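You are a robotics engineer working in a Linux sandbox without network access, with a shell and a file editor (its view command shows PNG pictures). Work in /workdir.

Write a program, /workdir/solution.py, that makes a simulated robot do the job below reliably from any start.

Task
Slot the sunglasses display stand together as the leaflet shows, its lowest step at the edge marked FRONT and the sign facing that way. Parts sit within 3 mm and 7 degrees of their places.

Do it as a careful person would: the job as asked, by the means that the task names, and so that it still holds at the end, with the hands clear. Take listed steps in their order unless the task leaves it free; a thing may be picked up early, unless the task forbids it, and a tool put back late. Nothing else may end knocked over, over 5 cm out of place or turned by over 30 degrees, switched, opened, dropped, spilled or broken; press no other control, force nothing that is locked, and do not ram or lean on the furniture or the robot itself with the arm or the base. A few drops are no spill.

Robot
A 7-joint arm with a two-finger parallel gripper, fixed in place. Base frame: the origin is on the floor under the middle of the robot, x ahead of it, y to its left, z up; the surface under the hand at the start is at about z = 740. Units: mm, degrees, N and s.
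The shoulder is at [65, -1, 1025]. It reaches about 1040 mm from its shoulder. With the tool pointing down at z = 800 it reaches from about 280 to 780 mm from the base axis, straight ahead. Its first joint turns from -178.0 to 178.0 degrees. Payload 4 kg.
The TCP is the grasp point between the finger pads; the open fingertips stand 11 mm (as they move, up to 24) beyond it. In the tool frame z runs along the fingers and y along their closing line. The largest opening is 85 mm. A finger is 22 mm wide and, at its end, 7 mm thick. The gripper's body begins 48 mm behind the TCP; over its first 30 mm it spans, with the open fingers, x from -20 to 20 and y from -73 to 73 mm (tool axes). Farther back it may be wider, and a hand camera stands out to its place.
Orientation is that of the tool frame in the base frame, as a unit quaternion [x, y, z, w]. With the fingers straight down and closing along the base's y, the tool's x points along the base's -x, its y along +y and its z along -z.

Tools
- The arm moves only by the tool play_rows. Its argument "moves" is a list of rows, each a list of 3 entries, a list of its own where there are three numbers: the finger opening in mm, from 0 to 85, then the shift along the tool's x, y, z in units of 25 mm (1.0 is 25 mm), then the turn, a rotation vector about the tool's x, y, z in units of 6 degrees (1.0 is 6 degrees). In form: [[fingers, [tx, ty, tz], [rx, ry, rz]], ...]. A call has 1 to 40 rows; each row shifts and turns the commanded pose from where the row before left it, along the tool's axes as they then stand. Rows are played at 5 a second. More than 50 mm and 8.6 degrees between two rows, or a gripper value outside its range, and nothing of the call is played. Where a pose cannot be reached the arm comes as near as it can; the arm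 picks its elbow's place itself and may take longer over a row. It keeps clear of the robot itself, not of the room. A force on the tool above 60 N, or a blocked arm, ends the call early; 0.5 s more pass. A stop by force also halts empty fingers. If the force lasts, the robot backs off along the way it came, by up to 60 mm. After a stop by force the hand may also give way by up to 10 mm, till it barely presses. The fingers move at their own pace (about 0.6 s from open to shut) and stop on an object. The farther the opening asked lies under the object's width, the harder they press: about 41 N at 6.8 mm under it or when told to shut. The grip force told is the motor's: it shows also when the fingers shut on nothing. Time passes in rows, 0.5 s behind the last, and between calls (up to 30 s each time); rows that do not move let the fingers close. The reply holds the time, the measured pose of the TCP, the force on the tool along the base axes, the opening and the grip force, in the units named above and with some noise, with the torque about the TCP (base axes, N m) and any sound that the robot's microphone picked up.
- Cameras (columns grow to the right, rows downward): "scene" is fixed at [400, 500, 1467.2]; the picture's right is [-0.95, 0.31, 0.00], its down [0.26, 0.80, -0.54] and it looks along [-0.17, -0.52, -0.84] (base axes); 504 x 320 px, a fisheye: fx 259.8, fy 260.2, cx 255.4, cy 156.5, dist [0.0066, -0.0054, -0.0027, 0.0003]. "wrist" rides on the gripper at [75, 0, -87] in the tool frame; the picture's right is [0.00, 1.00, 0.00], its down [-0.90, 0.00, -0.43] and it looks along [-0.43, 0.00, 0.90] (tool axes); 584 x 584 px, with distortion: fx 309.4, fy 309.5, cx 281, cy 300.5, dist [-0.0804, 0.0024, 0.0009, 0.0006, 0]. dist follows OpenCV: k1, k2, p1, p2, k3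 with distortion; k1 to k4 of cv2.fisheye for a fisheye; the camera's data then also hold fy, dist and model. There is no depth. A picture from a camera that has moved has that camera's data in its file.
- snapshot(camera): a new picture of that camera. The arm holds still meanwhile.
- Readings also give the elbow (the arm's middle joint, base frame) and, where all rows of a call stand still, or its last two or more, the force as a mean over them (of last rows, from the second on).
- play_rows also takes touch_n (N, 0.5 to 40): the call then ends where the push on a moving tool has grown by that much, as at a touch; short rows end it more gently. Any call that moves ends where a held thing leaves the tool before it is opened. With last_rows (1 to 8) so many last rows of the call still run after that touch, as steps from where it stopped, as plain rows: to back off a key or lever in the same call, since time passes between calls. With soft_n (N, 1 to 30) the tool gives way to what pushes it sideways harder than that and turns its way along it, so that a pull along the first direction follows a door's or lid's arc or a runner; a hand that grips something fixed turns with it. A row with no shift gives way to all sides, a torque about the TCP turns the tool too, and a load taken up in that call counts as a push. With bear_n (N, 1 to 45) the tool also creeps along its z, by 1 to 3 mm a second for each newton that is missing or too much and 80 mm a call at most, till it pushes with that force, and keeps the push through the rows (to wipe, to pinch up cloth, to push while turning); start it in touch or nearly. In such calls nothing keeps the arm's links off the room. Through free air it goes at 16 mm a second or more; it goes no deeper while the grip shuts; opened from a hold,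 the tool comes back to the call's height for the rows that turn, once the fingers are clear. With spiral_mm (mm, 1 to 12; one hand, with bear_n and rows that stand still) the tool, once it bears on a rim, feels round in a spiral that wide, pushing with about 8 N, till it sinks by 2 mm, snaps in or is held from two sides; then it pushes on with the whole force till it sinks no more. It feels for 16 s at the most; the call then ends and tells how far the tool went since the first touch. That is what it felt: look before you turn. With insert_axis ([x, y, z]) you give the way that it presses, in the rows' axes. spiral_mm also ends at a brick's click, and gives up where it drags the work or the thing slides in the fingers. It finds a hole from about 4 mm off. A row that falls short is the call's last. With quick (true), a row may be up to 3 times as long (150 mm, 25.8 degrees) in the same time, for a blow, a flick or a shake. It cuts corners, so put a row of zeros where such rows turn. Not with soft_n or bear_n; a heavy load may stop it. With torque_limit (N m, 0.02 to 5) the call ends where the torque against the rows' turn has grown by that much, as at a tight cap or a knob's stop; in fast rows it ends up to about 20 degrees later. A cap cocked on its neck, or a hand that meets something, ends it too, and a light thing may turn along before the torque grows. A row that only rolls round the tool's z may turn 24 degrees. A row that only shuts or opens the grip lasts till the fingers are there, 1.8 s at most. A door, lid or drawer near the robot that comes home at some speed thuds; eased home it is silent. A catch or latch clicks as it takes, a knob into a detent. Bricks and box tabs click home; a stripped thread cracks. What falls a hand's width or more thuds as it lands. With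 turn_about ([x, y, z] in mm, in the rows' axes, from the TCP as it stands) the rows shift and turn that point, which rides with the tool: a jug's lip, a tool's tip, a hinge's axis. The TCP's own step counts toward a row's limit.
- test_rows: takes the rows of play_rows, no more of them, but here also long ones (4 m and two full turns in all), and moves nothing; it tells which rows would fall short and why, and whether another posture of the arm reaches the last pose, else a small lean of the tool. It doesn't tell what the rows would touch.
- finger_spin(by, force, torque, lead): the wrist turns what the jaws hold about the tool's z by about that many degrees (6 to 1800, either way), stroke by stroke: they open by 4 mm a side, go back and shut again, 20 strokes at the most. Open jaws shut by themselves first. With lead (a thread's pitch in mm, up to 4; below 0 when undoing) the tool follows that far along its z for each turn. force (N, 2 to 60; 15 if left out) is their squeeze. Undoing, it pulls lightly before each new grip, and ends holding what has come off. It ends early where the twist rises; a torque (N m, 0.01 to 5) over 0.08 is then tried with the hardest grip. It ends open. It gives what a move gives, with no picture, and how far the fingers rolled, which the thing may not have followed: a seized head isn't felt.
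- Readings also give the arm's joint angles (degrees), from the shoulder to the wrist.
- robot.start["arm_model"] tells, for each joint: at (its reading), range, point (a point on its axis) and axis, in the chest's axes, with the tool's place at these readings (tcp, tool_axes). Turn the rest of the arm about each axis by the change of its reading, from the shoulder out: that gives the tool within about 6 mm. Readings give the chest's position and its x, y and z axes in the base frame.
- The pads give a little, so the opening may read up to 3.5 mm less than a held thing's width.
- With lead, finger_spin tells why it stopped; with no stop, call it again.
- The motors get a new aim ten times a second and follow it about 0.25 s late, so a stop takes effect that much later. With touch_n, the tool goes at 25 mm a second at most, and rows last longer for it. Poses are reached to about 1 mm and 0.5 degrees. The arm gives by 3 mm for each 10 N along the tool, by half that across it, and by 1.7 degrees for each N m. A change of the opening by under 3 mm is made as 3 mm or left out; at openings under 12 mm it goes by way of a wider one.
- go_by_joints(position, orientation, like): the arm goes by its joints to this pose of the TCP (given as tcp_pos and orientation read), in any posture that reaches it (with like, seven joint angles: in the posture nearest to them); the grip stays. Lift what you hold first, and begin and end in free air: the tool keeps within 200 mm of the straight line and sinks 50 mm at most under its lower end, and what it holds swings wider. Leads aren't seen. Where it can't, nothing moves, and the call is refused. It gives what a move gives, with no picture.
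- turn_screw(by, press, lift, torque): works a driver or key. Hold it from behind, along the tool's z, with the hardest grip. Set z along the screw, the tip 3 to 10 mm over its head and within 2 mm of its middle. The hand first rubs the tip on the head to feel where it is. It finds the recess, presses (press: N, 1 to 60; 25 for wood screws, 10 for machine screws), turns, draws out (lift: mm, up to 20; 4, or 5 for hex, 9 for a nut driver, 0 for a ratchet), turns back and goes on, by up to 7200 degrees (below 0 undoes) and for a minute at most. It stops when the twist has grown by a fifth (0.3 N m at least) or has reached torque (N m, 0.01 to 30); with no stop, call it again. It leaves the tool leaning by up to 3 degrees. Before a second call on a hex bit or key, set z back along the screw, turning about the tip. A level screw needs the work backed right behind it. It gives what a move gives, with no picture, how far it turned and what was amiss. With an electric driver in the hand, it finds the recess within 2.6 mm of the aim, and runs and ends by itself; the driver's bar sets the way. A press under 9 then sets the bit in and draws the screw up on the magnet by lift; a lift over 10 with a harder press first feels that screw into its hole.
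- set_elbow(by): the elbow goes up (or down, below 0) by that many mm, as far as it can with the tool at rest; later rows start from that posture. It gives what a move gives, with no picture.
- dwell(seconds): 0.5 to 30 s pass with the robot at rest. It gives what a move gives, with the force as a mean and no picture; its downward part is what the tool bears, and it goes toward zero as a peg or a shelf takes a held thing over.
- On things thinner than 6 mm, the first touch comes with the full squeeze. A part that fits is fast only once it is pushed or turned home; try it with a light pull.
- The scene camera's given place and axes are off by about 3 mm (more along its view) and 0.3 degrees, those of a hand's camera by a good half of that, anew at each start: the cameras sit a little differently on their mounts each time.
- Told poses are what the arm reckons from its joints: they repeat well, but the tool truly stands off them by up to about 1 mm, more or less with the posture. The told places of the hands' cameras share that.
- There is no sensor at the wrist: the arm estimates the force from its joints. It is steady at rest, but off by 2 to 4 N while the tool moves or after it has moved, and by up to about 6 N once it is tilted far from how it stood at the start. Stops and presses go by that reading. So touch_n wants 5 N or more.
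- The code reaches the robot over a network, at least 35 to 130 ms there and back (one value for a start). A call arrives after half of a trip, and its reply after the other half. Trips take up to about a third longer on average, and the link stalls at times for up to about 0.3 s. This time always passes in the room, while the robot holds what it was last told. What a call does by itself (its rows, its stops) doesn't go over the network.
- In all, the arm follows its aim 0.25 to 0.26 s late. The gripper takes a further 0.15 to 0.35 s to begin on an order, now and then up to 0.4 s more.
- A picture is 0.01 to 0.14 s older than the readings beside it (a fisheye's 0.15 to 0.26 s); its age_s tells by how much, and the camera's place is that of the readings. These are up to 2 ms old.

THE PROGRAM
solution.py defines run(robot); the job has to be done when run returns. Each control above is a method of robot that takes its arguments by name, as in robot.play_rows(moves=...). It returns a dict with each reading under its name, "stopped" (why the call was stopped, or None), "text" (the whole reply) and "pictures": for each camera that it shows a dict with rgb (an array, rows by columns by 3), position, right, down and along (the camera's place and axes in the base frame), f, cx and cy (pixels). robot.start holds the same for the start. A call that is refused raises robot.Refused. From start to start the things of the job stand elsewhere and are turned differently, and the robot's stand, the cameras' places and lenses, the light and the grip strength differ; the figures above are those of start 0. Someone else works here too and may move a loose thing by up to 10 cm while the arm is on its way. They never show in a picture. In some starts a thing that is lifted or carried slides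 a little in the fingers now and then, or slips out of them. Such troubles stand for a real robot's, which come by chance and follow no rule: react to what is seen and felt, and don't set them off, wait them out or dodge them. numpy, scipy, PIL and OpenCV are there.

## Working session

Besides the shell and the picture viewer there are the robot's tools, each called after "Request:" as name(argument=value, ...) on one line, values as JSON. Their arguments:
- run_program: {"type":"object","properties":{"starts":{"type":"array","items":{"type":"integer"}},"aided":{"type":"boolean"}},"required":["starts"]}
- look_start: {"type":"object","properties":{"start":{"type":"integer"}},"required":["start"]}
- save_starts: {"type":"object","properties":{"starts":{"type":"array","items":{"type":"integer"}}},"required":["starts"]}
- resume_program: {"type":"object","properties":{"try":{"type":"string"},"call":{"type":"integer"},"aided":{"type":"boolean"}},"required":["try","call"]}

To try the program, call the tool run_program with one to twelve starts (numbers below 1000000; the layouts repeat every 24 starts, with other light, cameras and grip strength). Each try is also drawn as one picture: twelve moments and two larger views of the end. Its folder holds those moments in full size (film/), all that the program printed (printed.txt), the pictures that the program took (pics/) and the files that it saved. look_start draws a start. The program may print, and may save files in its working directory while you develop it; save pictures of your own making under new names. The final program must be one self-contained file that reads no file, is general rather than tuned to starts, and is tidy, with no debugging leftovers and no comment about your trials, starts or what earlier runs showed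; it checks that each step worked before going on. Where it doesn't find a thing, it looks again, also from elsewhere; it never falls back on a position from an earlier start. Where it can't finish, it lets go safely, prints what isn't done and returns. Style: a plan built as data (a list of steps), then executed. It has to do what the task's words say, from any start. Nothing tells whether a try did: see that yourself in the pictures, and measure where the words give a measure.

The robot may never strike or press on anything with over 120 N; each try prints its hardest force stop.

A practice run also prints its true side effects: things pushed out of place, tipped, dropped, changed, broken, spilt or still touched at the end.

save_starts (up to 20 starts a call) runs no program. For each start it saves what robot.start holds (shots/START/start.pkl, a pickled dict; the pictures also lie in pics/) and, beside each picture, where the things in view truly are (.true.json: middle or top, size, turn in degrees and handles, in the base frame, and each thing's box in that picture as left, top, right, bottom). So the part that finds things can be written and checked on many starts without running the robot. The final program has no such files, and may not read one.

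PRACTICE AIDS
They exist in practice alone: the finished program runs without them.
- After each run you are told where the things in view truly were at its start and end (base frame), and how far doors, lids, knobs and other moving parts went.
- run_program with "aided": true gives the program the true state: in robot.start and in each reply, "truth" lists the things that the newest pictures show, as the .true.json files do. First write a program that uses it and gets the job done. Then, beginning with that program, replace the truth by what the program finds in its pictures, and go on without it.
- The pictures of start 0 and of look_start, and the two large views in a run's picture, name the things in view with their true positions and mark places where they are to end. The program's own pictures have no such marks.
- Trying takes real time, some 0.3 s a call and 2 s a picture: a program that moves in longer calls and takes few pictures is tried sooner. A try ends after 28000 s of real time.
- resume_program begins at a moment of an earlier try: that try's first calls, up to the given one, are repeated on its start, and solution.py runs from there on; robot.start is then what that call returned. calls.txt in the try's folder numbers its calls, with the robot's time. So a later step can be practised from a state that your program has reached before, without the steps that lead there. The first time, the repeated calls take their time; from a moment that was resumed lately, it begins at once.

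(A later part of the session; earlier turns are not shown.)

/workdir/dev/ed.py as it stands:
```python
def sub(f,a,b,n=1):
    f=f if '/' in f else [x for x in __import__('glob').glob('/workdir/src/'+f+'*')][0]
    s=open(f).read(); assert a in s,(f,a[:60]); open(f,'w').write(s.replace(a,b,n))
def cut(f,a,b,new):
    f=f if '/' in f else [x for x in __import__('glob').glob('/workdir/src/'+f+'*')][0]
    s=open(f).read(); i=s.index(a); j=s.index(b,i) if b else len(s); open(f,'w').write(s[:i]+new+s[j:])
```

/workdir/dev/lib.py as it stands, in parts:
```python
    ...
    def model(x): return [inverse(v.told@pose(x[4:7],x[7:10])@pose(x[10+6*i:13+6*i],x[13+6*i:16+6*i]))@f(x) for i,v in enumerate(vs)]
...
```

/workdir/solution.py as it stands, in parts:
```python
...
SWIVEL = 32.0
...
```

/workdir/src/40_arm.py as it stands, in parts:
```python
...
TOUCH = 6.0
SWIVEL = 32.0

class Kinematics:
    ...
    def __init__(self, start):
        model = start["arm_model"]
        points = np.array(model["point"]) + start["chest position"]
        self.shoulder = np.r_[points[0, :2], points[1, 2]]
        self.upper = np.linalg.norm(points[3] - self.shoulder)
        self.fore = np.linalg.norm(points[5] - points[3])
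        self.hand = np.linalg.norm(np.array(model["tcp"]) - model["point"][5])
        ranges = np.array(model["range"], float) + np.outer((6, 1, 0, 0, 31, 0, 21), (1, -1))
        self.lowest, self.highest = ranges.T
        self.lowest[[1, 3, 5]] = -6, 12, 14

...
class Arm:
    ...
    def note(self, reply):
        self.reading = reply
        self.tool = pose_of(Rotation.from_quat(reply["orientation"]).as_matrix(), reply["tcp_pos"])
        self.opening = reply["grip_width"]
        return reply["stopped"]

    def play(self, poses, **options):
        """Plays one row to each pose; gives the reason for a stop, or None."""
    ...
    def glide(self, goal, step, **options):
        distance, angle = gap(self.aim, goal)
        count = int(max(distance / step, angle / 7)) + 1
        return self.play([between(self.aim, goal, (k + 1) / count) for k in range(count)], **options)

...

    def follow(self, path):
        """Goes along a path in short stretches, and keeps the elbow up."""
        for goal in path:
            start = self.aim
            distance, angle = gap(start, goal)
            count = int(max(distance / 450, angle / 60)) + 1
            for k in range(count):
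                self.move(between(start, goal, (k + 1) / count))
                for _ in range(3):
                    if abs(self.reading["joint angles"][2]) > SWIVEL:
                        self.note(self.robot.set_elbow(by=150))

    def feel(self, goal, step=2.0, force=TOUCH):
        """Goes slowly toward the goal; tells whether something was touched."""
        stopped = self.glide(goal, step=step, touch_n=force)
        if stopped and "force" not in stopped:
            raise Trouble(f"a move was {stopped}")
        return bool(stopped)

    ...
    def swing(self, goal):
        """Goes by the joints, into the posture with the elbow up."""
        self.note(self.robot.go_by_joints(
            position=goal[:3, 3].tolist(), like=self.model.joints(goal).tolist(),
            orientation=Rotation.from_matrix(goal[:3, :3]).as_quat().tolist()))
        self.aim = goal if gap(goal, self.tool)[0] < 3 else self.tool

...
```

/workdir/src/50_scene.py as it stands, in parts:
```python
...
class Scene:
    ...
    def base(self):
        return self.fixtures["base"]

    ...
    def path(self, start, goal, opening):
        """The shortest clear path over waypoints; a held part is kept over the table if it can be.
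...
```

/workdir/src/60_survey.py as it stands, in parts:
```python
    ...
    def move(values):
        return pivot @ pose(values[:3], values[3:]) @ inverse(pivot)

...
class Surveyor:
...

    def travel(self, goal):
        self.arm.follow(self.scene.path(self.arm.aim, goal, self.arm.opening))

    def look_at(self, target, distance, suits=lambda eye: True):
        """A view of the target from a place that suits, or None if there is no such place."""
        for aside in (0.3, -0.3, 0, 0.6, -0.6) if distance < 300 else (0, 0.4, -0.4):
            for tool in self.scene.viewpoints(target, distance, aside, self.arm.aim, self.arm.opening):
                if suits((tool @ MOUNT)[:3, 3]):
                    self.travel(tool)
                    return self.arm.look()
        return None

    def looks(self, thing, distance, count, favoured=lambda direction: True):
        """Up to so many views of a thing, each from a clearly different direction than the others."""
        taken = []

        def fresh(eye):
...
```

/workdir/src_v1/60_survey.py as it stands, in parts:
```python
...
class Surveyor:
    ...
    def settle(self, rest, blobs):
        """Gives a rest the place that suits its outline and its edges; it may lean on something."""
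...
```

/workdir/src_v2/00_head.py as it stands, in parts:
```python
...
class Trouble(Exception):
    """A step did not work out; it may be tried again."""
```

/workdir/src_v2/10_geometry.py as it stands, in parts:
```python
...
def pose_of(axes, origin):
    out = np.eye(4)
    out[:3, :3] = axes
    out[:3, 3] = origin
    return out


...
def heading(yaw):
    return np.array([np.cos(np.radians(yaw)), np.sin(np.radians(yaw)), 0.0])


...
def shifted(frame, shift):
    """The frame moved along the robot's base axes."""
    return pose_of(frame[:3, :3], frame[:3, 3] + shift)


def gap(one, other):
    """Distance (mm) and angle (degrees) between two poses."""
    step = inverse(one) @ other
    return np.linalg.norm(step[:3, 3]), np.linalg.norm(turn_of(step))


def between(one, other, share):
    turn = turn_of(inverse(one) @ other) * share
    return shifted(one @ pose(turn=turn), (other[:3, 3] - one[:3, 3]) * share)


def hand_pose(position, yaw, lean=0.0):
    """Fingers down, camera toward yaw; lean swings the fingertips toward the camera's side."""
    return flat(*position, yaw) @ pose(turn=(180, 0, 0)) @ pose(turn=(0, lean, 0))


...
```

```bash
cd /workdir && cat src/30_vision.py src/35_finding.py
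```

```text
# ---------------------------------------------------------------- pictures

class View:
    """A picture, its lens and the camera's pose."""

    def __init__(self, picture, tool=None, opening=None):
        self.rgb = np.asarray(picture["rgb"], np.float32)
        axes = np.column_stack([picture[k] for k in ("right", "down", "along")])
        self.told = pose_of(Rotation.from_matrix(axes).as_matrix(), picture["position"])
        self.camera = self.told
        self.focal = np.array([picture["f"], picture.get("fy", picture["f"])])
        self.centre = np.array([picture["cx"], picture["cy"]])
        self.dist = np.array(picture["dist"], float)
        self.fisheye = picture.get("model") == "fisheye"
        self.tool, self.opening = tool, opening

    @property
    def eye(self):
        return self.camera[:3, 3]

    def lens(self, local):
        """Pixels of points given in the camera's frame."""
        x, y, z = np.moveaxis(local, -1, 0)
        if self.fisheye:
            radius = np.hypot(x, y) + 1e-9
            angle = np.arctan2(radius, z)
            gain = angle * np.polyval(np.r_[self.dist[::-1], 1], angle ** 2) / radius
            u, v, ahead = x * gain, y * gain, angle < 1.5
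        else:
            k1, k2, p1, p2, k3 = self.dist
            x, y = x / np.maximum(z, 1e-3), y / np.maximum(z, 1e-3)
            r2 = x * x + y * y
            gain = 1 + r2 * (k1 + r2 * (k2 + r2 * k3))
            u = x * gain + 2 * p1 * x * y + p2 * (r2 + 2 * x * x)
            v = y * gain + 2 * p2 * x * y + p1 * (r2 + 2 * y * y)
            ahead = (z > 1) & (r2 < 3.2)
        return np.where(ahead[..., None], np.stack([u, v], -1) * self.focal + self.centre, -1e4)

    def project(self, points):
        return self.lens(apply(inverse(self.camera), points))

    def rays(self, pixels):
        """Unit directions, in base axes, through pixels of the wrist camera."""
        matrix = np.array([[self.focal[0], 0, self.centre[0]],
                           [0, self.focal[1], self.centre[1]], [0, 0, 1]])
        plain = cv2.undistortPoints(np.asarray(pixels, float).reshape(-1, 1, 2), matrix, self.dist)
        local = np.c_[plain[:, 0], np.ones(len(plain))]
        return local / np.linalg.norm(local, axis=1, keepdims=True) @ self.camera[:3, :3].T

    def on_level(self, pixels, z):
        rays = self.rays(pixels)
        return self.eye + rays * ((z - self.eye[2]) / np.minimum(rays[:, 2], -1e-3))[:, None]

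    def inside(self, pixels, border=3):
        size = np.array(self.rgb.shape[1::-1])
        return ((pixels > border) & (pixels < size - 1 - border)).all(-1)

    def sample(self, image, pixels, beyond=None):
        """Values of an image at pixels, which are an array of rows by columns by 2."""
        border = cv2.BORDER_REPLICATE if beyond is None else cv2.BORDER_CONSTANT
        return cv2.remap(image, pixels.astype(np.float32), None, cv2.INTER_LINEAR,
                         borderMode=border, borderValue=beyond or 0)

    def unhidden(self, points, others):
        """Which points lie in the picture, clear of the other things (shape, pose, margin)."""
        seen = self.inside(self.project(points))
        for shape, place, margin in others:
            if seen.any():
                back = inverse(place)
                seen[seen] = ~shape.hides(apply(back, points[seen]), apply(back, self.eye), margin)
        return seen


# ---------------------------------------------------------------- fitting shapes to edges

PROFILE_STEP = 0.5
FAINTEST_EDGE = 3.5


class Trace:
    """The edges that a view shows near those of a shape at a supposed pose."""

    def __init__(self, view, shape, place, others, reach):
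        seen = view.unhidden(apply(place, shape.points), [(shape, place, -0.15)] + others)
        self.view, self.points = view, shape.points[seen]
        if not seen.any():
            return
        self.pixels = view.project(apply(place, self.points))
        along = view.project(apply(place, self.points + 0.5 * shape.tangents[seen])) - self.pixels
        length = np.linalg.norm(along, axis=1, keepdims=True) + 1e-9
        along /= length
        self.normals = along[:, ::-1] * (1, -1)
        self.weights = np.minimum(length[:, 0] / 0.35, 1.0)
        self.offsets = np.arange(-reach, reach + 0.01, PROFILE_STEP)
        line = self.pixels[:, None] + self.offsets[:, None] * self.normals[:, None]
        strips = [view.sample(view.rgb, line + k * along[:, None]) for k in (-1.5, 0.0, 1.5)]
        slope = gaussian_filter1d(sum(strips) / 3, 1.5, axis=1, order=1, mode="nearest")
        self.slope = np.linalg.norm(slope, axis=2) / PROFILE_STEP
        sideways = gaussian_filter1d(strips[2] - strips[0], 1.5, axis=1, mode="nearest") / 3
        left, mid, right = self.slope[:, :-2], self.slope[:, 1:-1], self.slope[:, 2:]
        peak = (mid > left) & (mid >= right) & (mid > FAINTEST_EDGE)
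        peak &= np.linalg.norm(sideways, axis=2)[:, 1:-1] < 0.6 * mid + 1.0
        vertex = 0.5 * (left - right) / np.minimum(left - 2 * mid + right, -1e-6)
        self.peaks = np.where(peak, self.offsets[1:-1] + vertex * PROFILE_STEP, 1e3)
        self.strength = np.where(peak, mid / (mid + 8.0), 0.0)

    def moves(self, local):
        """How far each point moves across its edge with the shape at this pose to the camera."""
        return ((self.view.lens(apply(local, self.points)) - self.pixels) * self.normals).sum(1)

    def nearest(self, moves):
        index = np.abs(self.peaks - moves[:, None]).argmin(1)[:, None]
        found = np.take_along_axis(self.peaks, index, 1)[:, 0]
        return found - moves, np.take_along_axis(self.strength, index, 1)[:, 0] * self.weights

    def scores(self, moves, blur):
        """For rows of moves, how well the points would lie on edges."""
        size = 2 * int(2.5 * blur / PROFILE_STEP) + 1
        bell = ((np.arange(size) - size // 2) * PROFILE_STEP / blur) ** 2 / 2
        table = np.exp(grey_dilation(np.log(self.strength + 1e-4), structure=-bell[None]))
        table = np.pad(table * self.weights[:, None], ((0, 0), (1, 1)))
        index = np.rint((moves - self.offsets[0]) / PROFILE_STEP).astype(int)
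        return table[np.arange(len(table)), index.clip(0, table.shape[1] - 1)].sum(1)


class Match:
    """The outcome of a fit: its values, the edge points in view and the share of them that matched.

    worst is that share among the edges that tell of a shift in the least supported direction.
    """

    def __init__(self, values, points=0, share=0.0, worst=0.0):
        self.values, self.points, self.share, self.worst = values, points, share, worst
        self.score, self.good = share + 0.5 * worst, False


def align(sights, model, doubt, search=True):
    """Finds the values that lay shapes on the edges in pictures.

    sights lists (view, shape, other things); model(values) gives each shape's pose to its
    camera; doubt is the standard deviation of each value about zero. The first three are a shift.
    """
    doubt = np.asarray(doubt, float)
    free = np.flatnonzero(doubt > 0)
    values, random = np.zeros(len(doubt)), np.random.default_rng(0)

    def trace(reach):
        traces = [Trace(view, shape, view.camera @ local, others, reach)
                  for (view, shape, others), local in zip(sights, model(values))]
        used = [i for i, t in enumerate(traces) if len(t.points)]

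        def moves(at):
            locals_ = model(at)
            return [traces[i].moves(locals_[i]) for i in used]

        nudged = [moves(values + 1e-3 * doubt * (np.arange(len(doubt)) == k)) for k in free]
        slopes = [np.column_stack(column) / 1e-3 for column in zip(*nudged)]
        return [traces[i] for i in used], slopes, moves

    for width in (1.0, 0.3) if search else ():
        traces, slopes, _ = trace(2)
        if not traces:
            return Match(values)
        sway = width * np.percentile(np.linalg.norm(np.vstack(slopes), axis=1), 80)
        traces, slopes, _ = trace(np.clip(np.ceil(3 * sway) + 4, 6, 70))
        best = np.zeros((1, len(free)))
        for scatter in (1.0, 0.45, 0.2, 0.1):
            tried = np.repeat(best, 1200 // len(best), axis=0)
            tried = np.vstack([best, tried + random.normal(0, width * scatter, tried.shape)])
            blur = max(0.9, 0.35 * sway * scatter)
            score = sum(t.scores(tried @ s.T, blur) for t, s in zip(traces, slopes))
            score = score * (1 - 0.01 * ((tried + values[free] / doubt[free]) ** 2).sum(1))
            best = tried[np.argsort(-score)[:20]]
        values[free] += best[0] * doubt[free]

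    for widths in ((2.0, 1.4, 1.0), (1.0, 0.7, 0.6, 0.6)):
        traces, slopes, moves = trace(6)
        if not traces:
            return Match(values)
        slope = np.vstack(slopes)
        for width in widths:
            miss, weight = np.hstack([t.nearest(m) for t, m in zip(traces, moves(values))])
            weight = weight * np.exp(-0.5 * (miss / (1.5 * width)) ** 2)
            known = slope.T @ (slope * weight[:, None]) + np.eye(len(free))
            step = np.linalg.solve(known, slope.T @ (weight * miss) - values[free] / doubt[free])
            values[free] += step * doubt[free]
    counts, matched = np.hstack([t.weights for t in traces]), np.abs(miss) < 1.2
    shifts = (slope / doubt[free])[:, free < 3]
    shifts /= np.sqrt((shifts ** 2).sum(1).mean())
    told, possible = (shifts.T @ (shifts * w[:, None]) + np.eye(shifts.shape[1]) for w in (counts * matched, counts))
    worst = np.linalg.eigvals(np.linalg.solve(possible, told)).real.min()
    return Match(values, counts.sum(), counts[matched].sum() / counts.sum(), worst)
# ---------------------------------------------------------------- finding things by colour

# Ranges of log(red / green), log(green / blue) and log(green), each against the table's colour.
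COLOURS = {
    "table": ((-0.13, 0.05), (-0.08, 0.12), (-0.9, 0.3)),
    "brown": ((0.2, 0.62), (-0.1, 0.25), (-1.4, -0.12)),
    "wood": ((0.1, 0.45), (0.09, 0.4), (-0.3, 2)),
    "white": ((0.03, 0.2), (-0.2, 0.06), (0.08, 2)),
    "cream": ((0.1, 0.26), (-0.2, 0.08), (-0.1, 2)),
    "teal": ((-2, -0.19), (-0.25, 0.3), (-3, 0.15)),
    "grey": ((0.06, 0.23), (-0.2, 0.1), (-4, -0.3)),
    "black": ((0.0, 0.45), (-0.2, 0.5), (-4, -1.1)),
    "red": ((0.66, 4), (-0.4, 0.7), (-2.0, 0.3)),
    "yellow": ((0.0, 0.62), (0.55, 5), (-1.0, 2)),
    "blue": ((-3, 0.05), (-3, -0.33), (-2, 0.4)),
}
CELL = 4.0


def level_points(z):
    x, y = np.meshgrid(np.arange(-400, 1100, CELL), np.arange(-900, 1100, CELL))
    return np.dstack([x, y, np.full(x.shape, z)])


class Palette:
    """Tells colours apart in any light, by comparing them with the green table."""

    def __init__(self, view):
        red, green, blue = view.rgb.reshape(-1, 3).T
        table = (green > 1.03 * red) & (green > 1.03 * blue) & (green > 60) & (red > 0.7 * green)
        self.table = np.median(view.rgb.reshape(-1, 3)[table], axis=0) if table.mean() > 0.03 else None

    @functools.lru_cache(16)
    def tones(self, view):
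        light = np.log((cv2.GaussianBlur(view.rgb, (0, 0), 0.7) + 4) / (self.table + 4))
        return cv2.merge([light[..., 0] - light[..., 1], light[..., 1] - light[..., 2], light[..., 1]])

    def mask(self, view, *colours):
        found = [cv2.inRange(self.tones(view), *np.array(COLOURS[c], float).T.copy()) for c in colours]
        return np.max(found, axis=0).astype(np.float32) / 255

    def share(self, view, points, *colours):
        """How many of the points show one of the colours."""
        return view.sample(self.mask(view, *colours), view.project(points)[None], 0).mean()

    def chart(self, views, colour, z):
        """Points of a level, and how much each shows the colour (1) or the bare table (-1)."""
        points = level_points(z)
        votes = np.array([view.sample(self.mask(view, colour) - self.mask(view, "table"),
                                      view.project(points), 0) for view in views])
        return points, (votes.sum(0) / np.maximum(np.abs(votes).sum(0), 1)).astype(np.float32)


def find_patches(palette, views, colour, z, inner, outer, yaws, count=1, area=None):
    """The best places for a rectangle of a colour within a rectangle of bare table.

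    The rectangles are given as their ranges of x and y; area tells which points may be a place.
    """
    points, chart = palette.chart(views, colour, z)
    half = int(np.hypot(*np.abs(outer).max(1)) / CELL) + 1
    cells = np.dstack(np.meshgrid(*[np.arange(-half, half + 1) * CELL] * 2))
    scores = []
    for yaw in yaws:
        local = cells @ flat(0, 0, 0, yaw)[:2, :2]
        core, whole = (((local > low) & (local < high)).all(-1)
                       for low, high in (np.transpose(inner), np.transpose(outer)))
        kernel = core / core.sum() - (whole & ~core) / (whole & ~core).sum()
        scores.append(cv2.filter2D(chart, -1, kernel, borderType=cv2.BORDER_CONSTANT))
    scores, places = np.array(scores) * (area(points) if area else 1), []
    for _ in range(count):
        turn, row, column = np.unravel_index(scores.argmax(), scores.shape)
        if scores[turn, row, column] > 0.85:
            places.append(flat(*points[row, column, :2], TABLE_Z, yaws[turn]))
        scores[:, np.linalg.norm(points - points[row, column], axis=2) < 250] = 0
    return places


def table_extent(palette, views, frame):
    """The lowest and highest x and y of the table that the views show, in the given frame."""
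    points = level_points(TABLE_Z)
    chart = np.max([view.sample(palette.mask(view, "table"), view.project(points), 0) for view in views], 0)
    bare = cv2.morphologyEx((chart > 0.5).astype(np.uint8), cv2.MORPH_OPEN, np.ones((7, 7)))
    _, labels, stats, _ = cv2.connectedComponentsWithStats(bare)
    large = 1 + np.flatnonzero(stats[1:, cv2.CC_STAT_AREA] > 0.1 * stats[1:, cv2.CC_STAT_AREA].max())
    local = apply(inverse(frame), points[np.isin(labels, large)])[:, :2]
    return np.percentile(local, (0.1, 99.9), axis=0)


class Blob:
    """A patch of one colour in a view, against which a convex outline can be tried."""

    def __init__(self, palette, view, pixels):
        self.view, self.area, self.centre = view, len(pixels), pixels.mean(0)
        self.point = view.on_level(self.centre, TABLE_Z + 18)[0]
        pad = int(np.sqrt(self.area)) + 8
        self.corner = np.maximum(pixels.min(0) - pad, 0)
        right, bottom = pixels.max(0) + pad
        ground = palette.mask(view, "table") + 0.5 * palette.mask(view, "wood")
        self.worth = -ground[self.corner[1]:bottom, self.corner[0]:right]
        self.worth[tuple((pixels - self.corner).T[::-1])] = 1.0

    def outline(self, corners):
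        return cv2.convexHull(self.view.project(corners).astype(np.float32))[:, 0]

    def score(self, corners):
        """1 where the outline of these corners covers the blob and no background."""
        inside = np.zeros(self.worth.shape, np.uint8)
        cv2.fillConvexPoly(inside, np.rint((self.outline(corners) - self.corner) * 16).astype(np.int32),
                           1, shift=4)
        return (self.worth[inside > 0].sum() - 0.15 * inside.sum()) / (0.85 * self.area)


def find_blob(palette, view, colour, size, allowed):
    """The patch of a colour that suits a thing of this size (square mm) at an allowed place."""
    mask = cv2.morphologyEx(palette.mask(view, colour).astype(np.uint8), cv2.MORPH_OPEN, np.ones((3, 3)))
    count, labels, stats, centres = cv2.connectedComponentsWithStats(cv2.dilate(mask, np.ones((5, 5))))
    for label in sorted(range(1, count), key=lambda k: -stats[k, cv2.CC_STAT_AREA])[:12]:
        point = view.on_level(centres[label], TABLE_Z + 18)[0]
        pixels = np.argwhere((labels == label) & (mask > 0))[:, ::-1]
        area = len(pixels) * (apply(inverse(view.camera), point)[2] / view.focal[0]) ** 2
        if 0.2 * size < area < 2.5 * size and allowed(point):
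            return Blob(palette, view, pixels)
    return None


def silhouette_places(blobs, shape, stances, levels):
    """Places of a convex thing whose outline fits the blobs, as (score, pose), the best first."""
    lead = max(blobs, key=lambda blob: blob.area)

    def score(place):
        corners = apply(place, shape.corners)
        return np.mean([blob.score(corners) for blob in blobs])

    def centred(stance, level, yaw):
        z = level + apply(stance, shape.corners)[:, 2].mean()
        target = lead.view.on_level(lead.centre, z)[0]
        place = flat(*target[:2], level, yaw) @ stance
        moments = cv2.moments(lead.outline(apply(place, shape.corners)))
        seen = np.array([moments["m10"], moments["m01"]]) / max(moments["m00"], 1e-6)
        return shifted(place, target - lead.view.on_level(seen, z)[0])

    def polished(place):
        best = score(place)
        for size in (4.0, 4.0, 2.0, 2.0, 1.0, 1.0):
            middle = pose(apply(place, shape.middle))
            for step in size * np.vstack([np.eye(3), -np.eye(3)]):
                tried = middle @ flat(step[0], step[1], 0, 2.5 * step[2]) @ inverse(middle) @ place
                if (value := score(tried)) > best:
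                    best, place = value, tried
        return best, place

    found = []
    for stance, level in itertools.product(stances, levels):
        places = [centred(stance, level, yaw) for yaw in range(0, 360, 15)]
        values = np.array([score(place) for place in places])
        peaks = np.flatnonzero((values >= np.roll(values, 1)) & (values >= np.roll(values, -1)))
        found += [polished(places[k]) for k in sorted(peaks, key=lambda k: -values[k])[:3]]
    return sorted(found, key=lambda item: -item[0])


class PlateSearch:
    """Seeks the poses of a plate that cover the most worth in the pixels of some views.

    It handles many poses at once, as their axes and middles. A pose is either free, as when the
    plate leans on something, or grounded: lying or standing on a level.
    """

    def __init__(self, views, worths, shape, levels, random):
        self.views, self.worths, self.shape = views, worths, shape
        self.levels, self.random = levels, random
        self.face = (shape.face - shape.middle).astype(np.float32)
        patches = []
        for view, worth in zip(views, worths):
            own = (worth > 0.3).astype(np.uint8)
            count, labels = cv2.connectedComponents(cv2.dilate(own, np.ones((11, 11))))
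            patches += [(view, np.argwhere(labels * own == label)[:, ::-1]) for label in range(1, count)]
        patches = [patch for patch in patches if len(patch[1]) > 100]
        self.patches = sorted(patches, key=lambda patch: -len(patch[1]))[:8]

    def scores(self, axes, middles):
        foot = middles[:, 2] + (axes[:, 2] @ self.face.T).min(1) - TABLE_Z
        total = -0.05 * np.maximum(-foot, 0) - 0.002 * np.maximum(foot - 25, 0)
        for view, worth in zip(self.views, self.worths):
            back = inverse(view.camera)
            turned, centre = (back[:3, :3] @ axes).astype(np.float32), apply(back, middles)
            distance = np.linalg.norm(centre, axis=1)
            facing = np.abs((turned[:, :, 1] * centre).sum(1)) / distance + HALF / self.shape.middle[2]
            pixels = view.lens(self.face @ turned.transpose(0, 2, 1) + centre[:, None].astype(np.float32))
            size = facing * ((view.eye[2] - TABLE_Z) / distance) ** 2
            total += view.sample(worth, pixels, 0).mean(1) * size
        return total

    def leading(self, axes, middles, count):
        best = np.argsort(-self.scores(axes, middles))[:count]
        return axes[best], middles[best]

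    def guesses(self, view, pixels, grounded, count=1000):
        """Poses in which the plate's length runs through two of the pixels."""
        def now_and_then(values, chance):
            return values * (random.random(count) < chance) * (not grounded)

        random = self.random
        quarters = random.integers(4, size=count)
        if grounded:
            levels = self.levels(view.on_level(pixels.mean(0), TABLE_Z + BOARD_TOP)[0])
            heights = random.choice(levels, count) + np.where(quarters % 2, HALF, self.shape.middle[2])
        else:
            heights = TABLE_Z + HALF + 140 * random.random(count) ** 2.5
        rises = now_and_then(random.normal(0, 20, count), 0.5)
        first, last = (view.on_level(random.choice(pixels, count), heights + way * rises) for way in (-1, 1))
        x, y, z = (last - first).T
        angles = np.c_[np.arctan2(y, x), np.arctan2(-z, np.hypot(x, y)),
                       quarters * np.pi / 2 + now_and_then(random.normal(0, 0.4, count), 0.6)]
        spins = np.outer(now_and_then(random.uniform(-np.pi, np.pi, count), 0.3), Y)
        return (Rotation.from_euler("ZYX", angles) * Rotation.from_rotvec(spins)).as_matrix(), (first + last) / 2

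    def climb(self, axes, middles, sizes, grounded, brood=24):
        """Improves each pose by random steps of falling size."""
        count = len(axes)
        for size in sizes:
            steps = self.random.normal(0, size, (count, brood, 6)) * self.random.random((count, brood, 6)) ** 1.5
            steps[:, 0] = 0
            axes, middles = np.repeat(axes, brood, 0), np.repeat(middles, brood, 0)
            steps = steps.reshape(-1, 2, 3) * ((1.5, 1, 1), (3, 1, 1)) @ axes.transpose(0, 2, 1)
            if grounded:
                steps *= ((1, 1, 0), (0, 0, 1))
            axes = Rotation.from_rotvec(steps[:, 1], degrees=True).as_matrix() @ axes
            middles = middles + steps[:, 0]
            best = np.arange(count) * brood + self.scores(axes, middles).reshape(count, brood).argmax(1)
            axes, middles = axes[best], middles[best]
        return axes, middles

    def places(self, grounded, count):
        """The best poses that differ from each other."""
        if not self.patches:
            return []
        starts = [self.leading(*self.guesses(*patch, grounded), 6) for patch in self.patches]
        leads = [self.leading(*self.climb(*start, np.geomspace(25, 5, 12), grounded), 2) for start in starts]
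        axes, middles = self.leading(*map(np.vstack, zip(*leads)), 8)
        flips = [pose(turn=180 * unit(axis))[:3, :3] for axis in (X, Y, Z, X - Z, X + Z)[:3 if grounded else 5]]
        axes = np.vstack([axes] + [axes[:2] @ flip for flip in flips])
        middles = np.vstack([middles] + [middles[:2]] * len(flips))
        axes, middles = self.climb(axes, middles, np.geomspace(16, 1.5, 28), grounded)
        found = []
        for place in map(pose_of, *self.leading(axes, middles, len(axes))):
            if all(max(gap(place, other)) > 5 for other in found):
                found.append(place)
        return [place @ pose(-self.shape.middle) for place in found[:count]]
```

```bash
cd /workdir && cat dev/debug.py dev/mk.sh dev/exp.sh dev/ed.py dev/sum.py dev/s.py; ls runs 2>/dev/null | tail; ls
```

```text
# ================= development wrapper (not part of the final program)
import pickle, sys, time, traceback
np.set_printoptions(precision=2,suppress=True,linewidth=200)
_LOG=[]; _SHOTS=[]; _B=[None]
_NAMES={id(v):k for k,v in list(globals().items()) if isinstance(v,Shape)}
def _who(d=2,n=3):
    out=[]; f=sys._getframe(d)
    while f and len(out)<n:
        if not f.f_code.co_name.startswith(('_','<')): out.append(f.f_code.co_name)
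        f=f.f_back
    return '<'.join(out)
def _log(*a): _LOG.append(f"{_B[0].arm.reading['clock'] if _B[0] else 0:6.1f} "+' '.join(str(x) for x in a))
def _wrap(cls,name,after,before=None):
    old=getattr(cls,name)
    def _new(self,*a,**k):
        if before: before(self,*a,**k)
        t=time.process_time(); r=old(self,*a,**k); t=time.process_time()-t
        after(self,r,*a,**k)
        if t>3: _log('  slow',name,round(t,1))
        return r
    setattr(cls,name,_new)
def _a_look(self,v):
    sc=_B[0].scene; v.index=len(_SHOTS)
    th=[(_NAMES[id(t.shape)],t.place,t.kind.name if t.kind else '',t in sc.loose) for t in [*sc.fixtures.values(),*sc.loose,*sc.built.values()]]
    _SHOTS.append(dict(tag=_who(),rgb=v.rgb.astype('u1'),camera=v.camera,tool=v.tool,opening=v.opening,things=th,load=(_NAMES[id(sc.load.shape)],sc.load.hold) if sc.load else None,truth=_T[0],extent=sc.table_extent))
    _log(f'look#{v.index}',_who())
_T=[None]
_wrap(Arm,'look',_a_look)
def _a_play(self,r,poses,**o):
    rd=self.reading
    if r or o or _who(2,4).count('lower') or rd.get('sound') or 'sound' in rd['text']:
        _log('  play',_who(2,3),len(poses),(r or '')[:70],'z %.1f'%self.tool[2,3],'aim %.1f'%poses[-1][2,3],'F',rd['force'],'w',self.opening,rd['finger_force'],[l for l in rd['text'].split('\n') if 'sound' in l or 'heard' in l])
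_wrap(Arm,'play',_a_play)
_wrap(Arm,'grip',lambda s,r,o:_log('  grip',o,'->',s.opening,s.reading['finger_force']))
def _a_move(s,r,*a,**k):
    if abs(s.reading['joint angles'][2])>45: _log('  q3',s.reading['joint angles'],_who())
_wrap(Arm,'move',_a_move)
_wrap(Arm,'follow',lambda s,r,p:_log('  went',len(p),s.tool[:3,3].round(),'q',np.round(s.reading['joint angles']),'w',s.opening))
_wrap(Surveyor,'measure',lambda s,m,things,views,*a,**k:_who(2,1) not in ('settle_rest','plate_places') and _log('  fit',_who(2,1),_NAMES[id(things[0].shape)],len(things),m.values,round(m.points),round(m.share,2),round(m.worst,2),'ok' if m.good else 'BAD'))
_wrap(Surveyor,'calibrate',lambda s,r:_log('  calib',s.arm.correction[:3,3],turn_of(s.arm.correction),s.scene.base.place[:3,3],round(yaw_of(s.scene.base.place[:,0]),1)))
_wrap(Surveyor,'survey',lambda s,r:_log('  survey',[(n,t.place[:2,3].round().tolist(),round(yaw_of(t.place[:,0]))) for n,t in s.scene.fixtures.items()][2:],[(t.kind.name,t.middle.round().tolist()) for t in s.scene.loose],s.scene.table_extent.round().ravel()))
_wrap(Surveyor,'settle_rest',lambda s,r,rest,b:_log('  settle',rest.kind.name,r,rest.middle.round(1),'up',rest.place[2,:3]))
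_wrap(Surveyor,'settle_plate',lambda s,r,rest,b:_log('  settle',rest.kind.name,r,rest.middle.round(1),'up',rest.place[2,:3]))
_wrap(Surveyor,'plate_places',lambda s,r,p,v,g:_log('  plate_places',p.kind.name,len(v),[round(x,2) for x,_ in r[:3]],*((apply(r[0][1],p.shape.middle).round(1),r[0][1][2,:3]) if r else ())))
_wrap(Surveyor,'shows_home',lambda s,r,p,v:r or _log('  NOT shown home',p.step.name,len(v)))
_wrap(Scene,'path',lambda *a,**k:None)
def _a_tr(s,r,part,step):
    if not r: return _log('no transfer',step.name)
    g,lift,spot=r
    _log('transfer',step.name,'lean',np.round(leans_of(part.place@g.hand)),'>',np.round(leans_of(spot.place@g.hand)),'w',g.width,g.opening,'tcp in part',g.hand[:3,3].round(),'lift',lift.round(),'to','stand' if spot.step else 'holder' if spot.entry else 'table',spot.place[:3,3].round(),'up',spot.place[2,:3].round(1))
_wrap(Planner,'transfer',_a_tr)
_wrap(Builder,'take',lambda s,r,*a:_log('  took',r))
_H=[None]
def _a_hold(s,r,part,v):
    e=part.hold@inverse(_H[0]); c=pose(10*Z); e=inverse(c)@e@c; _log('  hold',e[:3,3],turn_of(e))
_wrap(Builder,'measure_hold',_a_hold,lambda s,part,v:_H.__setitem__(0,part.hold))
_fit=fit
def fit(*a,**k):
    r=_fit(*a,**k)
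    if 'measure_hold' in _who(1,2): _log('  fit hold',r[1].values,round(r[1].points),round(r[1].share,2),round(r[1].worst,2))
    return r
_wrap(Builder,'lower',lambda s,r,home:_log('  lower',r,'above home %.1f'%(s.arm.tool[2,3]-home[2,3])))
_wrap(Builder,'accept',lambda s,r,part,step:_log('DONE',step.name))
_wrap(Builder,'__init__',lambda s,r,robot:_B.__setitem__(0,s))
if 'PLAN_upto' in globals():
    _co=Builder.carry_out; Builder.carry_out=lambda s,plan:_co(s,plan[:PLAN_upto])
_follow=Arm.follow
def _dropping(self,path):
    b=_B[0]; k=len(b.scene.built)
    if b.scene.load and k in _DROPS and gap(self.aim,path[-1])[0]>40:
        _DROPS.remove(k); r=np.random.default_rng(int(abs(self.tool[0,3]*1000))%100000+k)
        pts=[self.aim]+path; L=np.cumsum([0]+[gap(a,c)[0] for a,c in zip(pts,pts[1:])]); u=r.uniform(0.05,0.95)*L[-1]; i=np.searchsorted(L,u)
        at=between(pts[i-1],pts[i],(u-L[i-1])/(L[i]-L[i-1])); tilt=r.normal(0,1,3)*(4,4,0)
        at=shifted(at,6*Z)@pose(turn=tilt); _follow(self,path[:i-1]+[at]); self.order=min(b.scene.load.grasp.width+14,85)
        d=unit(pts[i][:3,3]-pts[i-1][:3,3]+1e-3)*(1,1,0)
        self.play([shifted(at,d*s) for s in (0,0,6,14,20)])
        self.grip(0); _log('DROPPED at',self.tool[:3,3].round(),'%.2f'%(u/L[-1])); raise Trouble('dropped for practice')
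    _follow(self,path)
Arm.follow=_dropping
_ti=Trouble.__init__
def _tinit(self,*a): _ti(self,*a); _log('TROUBLE',_who(2,4),*a)
Trouble.__init__=_tinit
_run=run
def run(robot):
    snap=robot.snapshot
    def _snap(**k):
        r=snap(**k); _T[0]=r.get('truth'); return r
    robot.snapshot=_snap
    try: _run(robot)
    except BaseException: _log('CRASH',traceback.format_exc()); raise
    finally:
        _log('END',len(_B[0].scene.built))
        open('log.txt','w').write('\n'.join(_LOG)+'\n'); pickle.dump(_SHOTS,open('shots.pkl','wb'))
#!/bin/bash
# mk.sh [final | drop indices, e.g. 0 3 8] [upto=N]
cd /workdir
python3 - "$@" <<'Q'
import glob,sys
s='\n\n\n'.join(open(f).read().strip('\n') for f in sorted(glob.glob('src/*.py')))+'\n'
if 'final' not in sys.argv:
    s+='\n_DROPS=%r\n'%[int(a) for a in sys.argv[1:] if a.isdigit()]
    s+=''.join('PLAN_%s\n'%a for a in sys.argv[1:] if '=' in a)+open('dev/debug.py').read()
open('solution.py','w').write(s); compile(s,'solution.py','exec'); print(len(s.split('\n')),'lines')
Q
#!/bin/bash
# exp.sh <body file>: geometry + arm + an experiment's run()
cd /workdir
cat src/00_head.py src/10_geometry.py src/20_kit.py src/30_vision.py > solution.py; sed 's/start\["arm_model"\]/MODEL/' src/40_arm.py >> solution.py
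python3 -c "import pickle; print('MODEL=',pickle.load(open('shots/0/start.pkl','rb'))['arm_model'])" >> solution.py
cat >> solution.py <<'R'
np.set_printoptions(precision=1,suppress=True,linewidth=200)
def truth(robot,*names):
    T=robot.snapshot(camera='wrist')['truth']; T=T['things'] if isinstance(T,dict) else T
    return [(t['name'][:12],t['centre'],t['yaw'],t.get('tilt')) for t in T if any(n in t['name'] for n in names)]
R
cat $1 >> solution.py
def sub(f,a,b,n=1):
    f=f if '/' in f else [x for x in __import__('glob').glob('/workdir/src/'+f+'*')][0]
    s=open(f).read(); assert a in s,(f,a[:60]); open(f,'w').write(s.replace(a,b,n))
def cut(f,a,b,new):
    f=f if '/' in f else [x for x in __import__('glob').glob('/workdir/src/'+f+'*')][0]
    s=open(f).read(); i=s.index(a); j=s.index(b,i) if b else len(s); open(f,'w').write(s[:i]+new+s[j:])
import sys,glob,re,pickle
for d in sorted(glob.glob('/workdir/runs/'+sys.argv[1]+'*')):
    try: L=open(d+'/log.txt').read().split('\n')
    except Exception: print(d,'no log'); continue
    low=[l.split()[-1] for l in L if ' lower ' in l and 'above' in l]
    print(d.split('/')[-1],' '.join(L[-2].split()),'looks',sum('look#' in l for l in L),'takes',sum(' took ' in l for l in L),'lower',' '.join(low))
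    prev=None;n=0
    for l in L:
        if any(k in l for k in ('TROUBLE','CRASH','DROPPED','took False','Error')+tuple(sys.argv[2:])) and 'for practice' not in l:
            t=re.sub(r'\s+',' ',l).replace('<carry_out','').replace('<run','').replace('; the commanded pose is now the measured one','')
            if t.split()[1:]!=prev and n<(40 if sys.argv[2:] else 12): print('   ',t[:170]); n+=1
            prev=t.split()[1:]
from lib import *
a=sys.argv[1:]; run=[r.split('/')[-1] for r in glob.glob('/workdir/runs/'+a[0]+'*')][0]
idx=[int(x) for x in a[1:] if x.isdigit()]
show(run,idx,min(3,len(idx)),460 if len(idx)>2 else 700,'raw' not in a)
014_start0
014_start12
015_start0
016_start0
016_start21
016_start5
016_start7
017_start0
018_start0
019_start7
dev
pics
runs
shots
solution.py
src
src_v1
src_v2
start0
```

```bash
cd /workdir && cp -r src src_v3 && python3 dev/sum.py 016 | cut -c1-150; cat dev/lib.py | head -80; python3 -c "
import pickle; m=pickle.load(open('shots/0/start.pkl','rb'))['arm_model']; print(m['range'])"
```

```text
016_start0 515.7 END 2 looks 66 takes 6 lower 0.3 2.0 18.6 18.3 17.4 19.8 17.9 -2.1 16.3 13.2 13.9 13.8 19.8 6.0
     76.7 DROPPED at [ 245. 612. 1012.] 0.35
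     241.4 DROPPED at [348. 352. 876.] 0.70
     477.6 TROUBLE put<advance the rail does not go into its place
     491.1 TROUBLE measure_spot<aim_at<put<free_hand the holder is not where it was
016_start21 1076.8 END 6 looks 111 takes 12 lower 0.2 12.8 1.2 0.3 1.0 21.3 21.1 21.6 20.5 1.2 0.4 0.4 1.3
     62.5 DROPPED at [ 577. 346. 1092.] 0.29
     212.7 DROPPED at [504. 66. 929.] 0.83
     340.9 DROPPED at [ 496. -141. 968.] 0.42
     520.3 took False
     619.3 TROUBLE move<follow<travel<take the hand did not get to its place
016_start5 660.3 END 4 looks 73 takes 10 lower 2.5 0.3 1.6 -0.2 0.5 1.6
     63.2 DROPPED at [ 452. 517. 1026.] 0.56
     245.0 DROPPED at [613. 196. 883.] 0.12
     390.7 DROPPED at [671. 243. 902.] 0.21
     434.8 TROUBLE advance there is no way to take the rail
     501.0 TROUBLE expect_load<take<advance the rail is not in the fingers
     537.7 TROUBLE advance there is no way to take the rail
     649.2 TROUBLE move<follow<travel<aim_at the hand did not get to its place
     660.3 TROUBLE feel<withdraw a move was stopped in row 7: the arm was blocked (arm near the robot's body)
016_start7 524.2 END 0 looks 57 takes 1 lower 
     55.5 DROPPED at [ 306. 555. 1014.] 0.13
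     102.4 TROUBLE feel<take<advance a move was stopped in row 4: the held thing left the tool
     219.9 TROUBLE feel<take<advance a move was stopped in row 3: the held thing left the tool
     279.4 TROUBLE feel<take<advance a move was stopped in row 4: the held thing left the tool
     399.6 TROUBLE feel<take<advance a move was stopped in row 3: the held thing left the tool
     459.8 TROUBLE feel<take<advance a move was stopped in row 6: the held thing left the tool
import glob,pickle,json,sys,time
exec('\n\n'.join(open(f).read() for f in sorted(glob.glob('/workdir/src/*.py'))))
def shots(run): return pickle.load(open(f'/workdir/runs/{run}/shots.pkl','rb'))
def draw(view,items,scale=3,crop=None,gamma=0.75):
    im=(255*(view.rgb[...,::-1]/255.)**gamma).astype('u1')
    im=cv2.resize(im,None,fx=scale,fy=scale,interpolation=cv2.INTER_CUBIC)
    allp=[]
    for it in items:
        shape,place=it[:2]; others=it[2] if len(it)>2 else []
        P=apply(place,shape.points); seen=view.unhidden(P,[(shape,place,-.15)]+others)
        for u in view.project(P[seen]):
            allp.append(u); cv2.circle(im,tuple(np.rint(((u+.5)*scale-.5)*16).astype(int)),16,(255,0,255),-1,cv2.LINE_AA,4)
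    if crop=='auto' and allp:
        a=np.array(allp); crop=(*np.maximum(a.min(0)-15,0),*(a.max(0)+15))
    if crop is not None and crop!='auto':
        c=(np.array(crop)*scale).astype(int); im=im[c[1]:c[3],c[0]:c[2]]
    return im
def tile(ims,cols,path='/workdir/dev/a.png'):
    H=max(i.shape[0] for i in ims);W=max(i.shape[1] for i in ims)
    ims=[np.pad(i,((0,H-i.shape[0]),(0,W-i.shape[1]),(0,0))) for i in ims]
    while len(ims)%cols: ims.append(ims[0]*0)
    cv2.imwrite(path,np.vstack([np.hstack(ims[k:k+cols]) for k in range(0,len(ims),cols)]))
np.set_printoptions(precision=2,suppress=True,linewidth=170)
def views(run,idx=None):
    out=[]
    for s in shots(run):
        if 'wrist' in s['pictures']:
            v=View(s['pictures']['wrist']); v.tool=v.told@inverse(MOUNT); v.opening=s.get('grip',85.2); out.append(v)
    return out if idx is None else [out[i] for i in idx]
def handof(v,m=3): return (hand_shape(round(v.opening)),v.camera@inverse(MOUNT),m)
def fitpart(shape,place,vs,doubt,others=[],search=True):
    c=pose(shape.middle)
    f=lambda x: place@c@pose(x[:3],x[3:6])@inverse(c)
    m=align([(v,shape,[handof(v)]+others) for v in vs],lambda x:[inverse(v.camera)@f(x) for v in vs],doubt,search)
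    return f(m.values),m
def calib(vs,place):
    f=lambda x: place@pose(x[:3],(0,0,x[3]))
    def model(x): return [inverse(v.told@pose(x[4:7],x[7:10])@pose(x[10+6*i:13+6*i],x[13+6*i:16+6*i]))@f(x) for i,v in enumerate(vs)]
    m=align([(v,BASE,[handof(v)]) for v in vs],lambda x:model(np.r_[x,np.zeros(6*len(vs))]),[3,3,1,1,2,2,2,.2,.2,.2])
    x0=np.r_[m.values,np.zeros(6*len(vs))]
    m=align([(v,BASE,[handof(v)]) for v in vs],lambda x:model(x0+x),[3,3,1,1,2,2,2,.2,.2,.2]+[.2,.2,.2,.02,.02,.02]*len(vs),False)
    x=x0+m.values
    return f(x),x,m
def calibrated(run,idx,B):
    vs=views(run); P,x,m=calib([vs[i] for i in idx],B)
    for v in vs: v.camera=v.told@pose(x[4:7],x[7:10])
    return vs,P
def edge_report(shape,items,normal=Y,minn=6):
    acc={}
    for v,place,others in items:
        t=Trace(v,shape,place,[handof(v)]+others,5)
        if not len(t.points): continue
        miss,w=t.nearest(np.zeros(len(t.points)))
        idx=[np.flatnonzero((shape.points==p).all(1))[0] for p in t.points]
        for i,k in enumerate(idx):
            p,tg=shape.points[k],shape.tangents[k]
            n=np.cross(normal,tg)
            if np.linalg.norm(n)<.9 or abs(miss[i])>3 or w[i]<.4: continue
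            if np.abs(n).max()<.999: continue
            ax=np.abs(n).argmax(); n=np.eye(3)[ax]
            g=(v.project(apply(place,p+.1*n))-t.pixels[i])@t.normals[i]/.1
            if abs(g)>.6: acc.setdefault(('xyz'[ax],round(p[ax],1)),[]).append(miss[i]/g)
    print('; '.join(f'{k[0]}={k[1]}: {k[1]+np.median(d):.2f} ({len(d)},{np.std(d):.1f})' for k,d in sorted(acc.items()) if len(d)>=minn))
_P0=pickle.load(open('/workdir/shots/0/start.pkl','rb'))['pictures']['wrist']
def tagged(run):
    out=[]
    for s in shots(run):
        v=View(dict(_P0,rgb=s['rgb']),s['tool'],s['opening']); v.camera=s['camera']; v.tag=s['tag']; v.extra=s; out.append(v)
    return out
def startof(s): return pickle.load(open(f'/workdir/shots/{s}/start.pkl','rb'))
def truthof(s):
    T={}
    for f in glob.glob(f'/workdir/shots/{s}/pics/*.true.json'):
        for t in json.load(open(f))['things']: T[(t['name'],tuple(t['centre']))]=t
    return list(T.values())
def startview(s):
    st=startof(s); return View(st['pictures']['wrist'],pose_of(Rotation.from_quat(st['orientation']).as_matrix(),st['tcp_pos']),85.)
def truth_scene(s,upto=0):
    st=startof(s); sc=Scene(Kinematics(st)); T=truthof(s)
    b=[t for t in T if t['name']=='display base']
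[[-175.0, 175.0], [-126.0, 126.0], [-175.0, 175.0], [2.0, 145.0], [-175.0, 175.0], [-117.0, 117.0], [-175.0, 175.0]]
```

```bash
cd /workdir && cat dev/plantest.py; grep -n "no transfer" -B6 runs/016_*/log.txt | cut -c1-220 | head -50
```

```text
from lib import *
from multiprocessing import Pool
def one(s):
    sc=truth_scene(s)
    if not sc: return f'{s} -'
    line=f'{s}:'; tool=hand_pose(sc.base.place[:3,3]+(0,0,250),sc.model.bearing(sc.base.place[:3,3]))
    for step in PLAN:
        l,tool=simulate(sc,step,min([p for p in sc.loose if p.kind is step.kind],key=lambda p:np.linalg.norm(p.middle-sc.base.middle)),tool); line+=l+' |'
    return line
for l in Pool(2).map(one,[int(a) for a in sys.argv[1:]] or range(24)): print(l)
runs/016_start21/log.txt-197- 239.7   plate_places rail 2 [np.float64(1.74), np.float64(1.73), np.float64(1.73)] [499.7  56.4 774. ] [-0.   -0.01  1.  ]
runs/016_start21/log.txt-198- 239.7   slow plate_places 3.0
runs/016_start21/log.txt-199- 239.7   settle rail True [499.7  56.4 774. ] up [-0.   -0.01  1.  ]
runs/016_start21/log.txt-200- 239.7   slow settle_plate 3.0
runs/016_start21/log.txt-201- 239.7   survey [('base', [579.0, 105.0], -90), ('wall', [578.0, -482.0], -90), ('leaflet', [809.0, 101.0], -108), ('rail board', [574.0, -196.0], -90), ('side board', [574.0, 470.0], -99)] [
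runs/016_start21/log.txt-202- 239.7   slow survey 11.9
runs/016_start21/log.txt:203: 239.7 no transfer lowest rail
--
runs/016_start5/log.txt-336- 426.1   slow survey 17.2
runs/016_start5/log.txt-337- 431.0   went 1 [518. 215. 849.] q [  9.  37. -12.  97. -11.  42.  79.] w 30.0
runs/016_start5/log.txt-338- 431.0 look#48 look_at<looks<inspect_rest
runs/016_start5/log.txt-339- 434.8   went 1 [517. 187. 804.] q [-14.  50. -15. 105. -53.  43. 138.] w 30.0
runs/016_start5/log.txt-340- 434.8 look#49 look_at<looks<inspect_rest
runs/016_start5/log.txt-341- 434.8   settle blue nose rest True [574.6 282.7 771.8] up [-0. -0.  1.]
runs/016_start5/log.txt:342: 434.8 no transfer top rail
--
runs/016_start5/log.txt-419- 537.7   went 1 [611. 137. 891.] q [-20.  44. -31.  86. -12.  48.  85.] w 30.0
runs/016_start5/log.txt-420- 537.7 look#62 look_at<looks<inspect_plate
runs/016_start5/log.txt-421- 537.7   plate_places rail 2 [np.float64(1.72), np.float64(1.72), np.float64(1.7)] [709.6 239.6 754.2] [ 0.    0.99 -0.11]
runs/016_start5/log.txt-422- 537.7   settle rail True [709.6 239.6 754.2] up [ 0.    0.99 -0.11]
runs/016_start5/log.txt-423- 537.7   survey [('base', [476.0, 413.0], -45), ('wall', [891.0, -3.0], -45), ('leaflet', [677.0, 504.0], -33), ('rail board', [654.0, 194.0], -45), ('side board', [242.0, 594.0], -26)] [('sig
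runs/016_start5/log.txt-424- 537.7   slow survey 16.3
runs/016_start5/log.txt:425: 537.7 no transfer top rail
```

```bash
cd /workdir/dev && sed -n 80,140p lib.py && cat > /tmp/e1.py <<'E'
from ed import *
sub('40','SWIVEL = 32.0','SWIVEL = 22.0')
sub('40','-6, 12, 14','-6, 12, 20')
cut('40','    def follow(self, path):','    def feel(','''    def settle(self, goal):
        """Corrects what is left of the hand's distance from a goal close by."""
        for _ in range(4):
            self.play([shifted(self.aim, goal[:3, 3] - self.tool[:3, 3])])
            if gap(goal, self.tool)[0] < 0.3:
                return

    def follow(self, path):
        """Goes along a path in short stretches with the elbow up; ends early if the arm twists."""
        for goal in path:
            start = self.aim
            distance, angle = gap(start, goal)
            count = int(max(distance / 300, angle / 35)) + 1
            for k in range(count):
                if self.twisted:
                    return False
                self.move(between(start, goal, (k + 1) / count))
                for _ in range(2):
                    if abs(self.reading["joint angles"][2]) > SWIVEL:
                        self.note(self.robot.set_elbow(by=150))
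        return not self.twisted

    @property
    def twisted(self):
        """Whether the wrist has turned over, or has rolled nearly to its end."""
        roll, tilt, spin = self.reading["joint angles"][4:]
        return tilt < 0 or max(abs(roll), abs(spin)) > 171

''')
cut('60','    def travel(self, goal):','    def look_at(','''    def travel(self, goal):
        for _ in range(2):
            if not self.arm.twisted and self.arm.follow(self.scene.path(self.arm.aim, goal, self.arm.opening)):
                return
            self.unwind()
        raise Trouble("the arm twists on its way")

    def unwind(self):
        """Brings the arm back into its usual posture, high over the table."""
        arm, bearing = self.arm, self.arm.model.bearing(self.scene.base.middle) + 10
        station = hand_pose(arm.model.shoulder + 400 * heading(bearing) + 120 * Z, bearing)
        arm.glide(shifted(arm.aim, np.clip(station[2, 3] - arm.aim[2, 3], 0, 200) * Z), 20)
        arm.glide(pose_of(arm.aim[:3, :3], station[:3, 3]), 25)
        arm.swing(station)

''')
E
python3 /tmp/e1.py
```

```text
    b=[t for t in T if t['name']=='display base']
    if not b: return None
    B=flat(*b[0]['centre'][:2],740,b[0]['yaw']); sc.fixtures['base']=Thing(BASE,B)
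    sc.table_frame=B; sc.table_extent=np.array([[-590,-226],[595,500]]); sc.fixtures['wall']=Thing(WALL,B@pose((595,0,0)))
    P=B@flat(290,-20,0); Q=B@flat(-350,-20,0); L=B@flat(0,205,0)
    for t in T:
        F=flat(*t['centre'][:2],740,t['yaw'])
        if t['name'].startswith('right'): P=F
        if t['name'].startswith('left'): Q=F
        if 'leaflet' in t['name']: L=F@pose((0,-96,0))
    sc.fixtures.update({'rail board':Thing(RAIL_BOARD,P),'side board':Thing(SIDE_BOARD,Q),'leaflet':Thing(LEAFLET,L)})
    sc.loose=[Thing(SIDE,Q@flat(0,h.y,12),SIDE_KIND) for h in SIDE_HOLDERS]+[Thing(RAIL,P@flat(0,h.y,12),RAIL_KIND) for h in RAIL_HOLDERS]+[Thing(SIGN,Q@flat(0,-80,12),SIGN_KIND)]
    for k in REST_KINDS:
        t=[t for t in T if t['name']==k.name][0]; z=t['centre'][2]
        i=0 if t['tilt']<20 else 3 if t['tilt']>100 else 2 if z==751 else 1
        sc.loose.append(Thing(REST,flat(*t['centre'][:2],752 if z>765 else 740,t['yaw']+(90 if i==1 else 0))@REST_STANCES[i],k))
    return sc
def show(run,idx,cols=3,size=500,overlay=True,crop=None):
    vs=tagged(run); ims=[]
    for i in idx:
        v=vs[i]; e=v.extra; items=[(globals()[n],p) for n,p,k,l in e['things'] if len(globals()[n].points)]
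        if e['load']: items.append((globals()[e['load'][0]],v.tool@e['load'][1]))
        im=draw(v,items if overlay else [],2,crop); im=cv2.resize(im,(size,size*im.shape[0]//im.shape[1]),interpolation=cv2.INTER_AREA)
        cv2.putText(im,f'{i} {v.tag[:28]}',(5,15),0,.5,(0,0,255)); ims.append(im)
    tile(ims,cols)
def scene_of(run,v):
    """The scene as the program knew it at a logged view."""
    s=int(run.split('start')[-1]); sc=Scene(Kinematics(startof(s%24))); K={k.name:k for k in PLATE_KINDS+REST_KINDS}
    N={'BASE':'base','RAIL_BOARD':'rail board','SIDE_BOARD':'side board','LEAFLET':'leaflet','WALL':'wall','TABLE':'table','COLUMN':'column'}
    for n,p,k,l in v.extra['things']:
        t=Thing(globals()[n],p,K.get(k))
        if not k: sc.fixtures[N[n]]=t
        elif l: sc.loose.append(t)
        else: t.step=PLAN[len(sc.built)]; sc.built[t.step.name]=t
    sc.table_frame=sc.base.place; sc.table_extent=v.extra.get('extent',np.array([[-590,-226],[595,500]]))
    return sc
def eyes_of(run,v):
    e=Surveyor(None,scene_of(run,v)); e.palette=Palette(tagged(run)[0]); return e
def simulate(sc,step,part,tool):
    pl=Planner(sc); line=''; t0=time.time(); ok=False
    for k in range(5):
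        f=pl.transfer(part,step)
        if not f: line+=' FAIL'; break
        g,lift,spot=f; target=spot.place
        try:
            p1=sc.path(tool,part.place@g.hand@pose(-APPROACH*Z),g.opening)
            sc.loose.remove(part); sc.load=part; part.hold=inverse(g.hand)
            p2=sc.path(shifted(part.place@g.hand,lift),shifted(target@g.hand,spot.rise),g.width)
        except Trouble: line+=' NOPATH'; p1=p2=[]
        a,b=leans_of(part.place@g.hand)[0],leans_of(target@g.hand)[0]
        line+=' '+('' if spot.step else 'H' if spot.entry else 'U' if target[2,2]>.9 else 'L')+f'{a:.0f}'+(f'>{b:.0f}' if abs(a-b)>3 else '')+(f'w{g.width}' if g.width not in (6,20,24) else '')+('~' if np.linalg.norm(lift)>33 else '')+(f'({len(p1)}{len(p2)})' if max(len(p1),len(p2))>3 else '')
        sc.load=None; tool=target@g.hand@pose(-APPROACH*Z); part.place=target
        if part not in sc.loose: sc.loose.append(part)
        if spot.step: ok=True; break
        if target[2,2]>.9 and part.shape is REST: part.place=flat(*target[:2,3],740,yaw_of(target[:,0]))
    sc.loose.remove(part); part.place=pl.stand_spots(step)[0].place; part.step=step; sc.built[step.name]=part
    return line+(f'[{time.time()-t0:.0f}s]' if time.time()-t0>6 else ''),toolTraceback (most recent call last):
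  File "/tmp/e1.py", line 1, in <module>
    from ed import *
ModuleNotFoundError: No module named 'ed'
```

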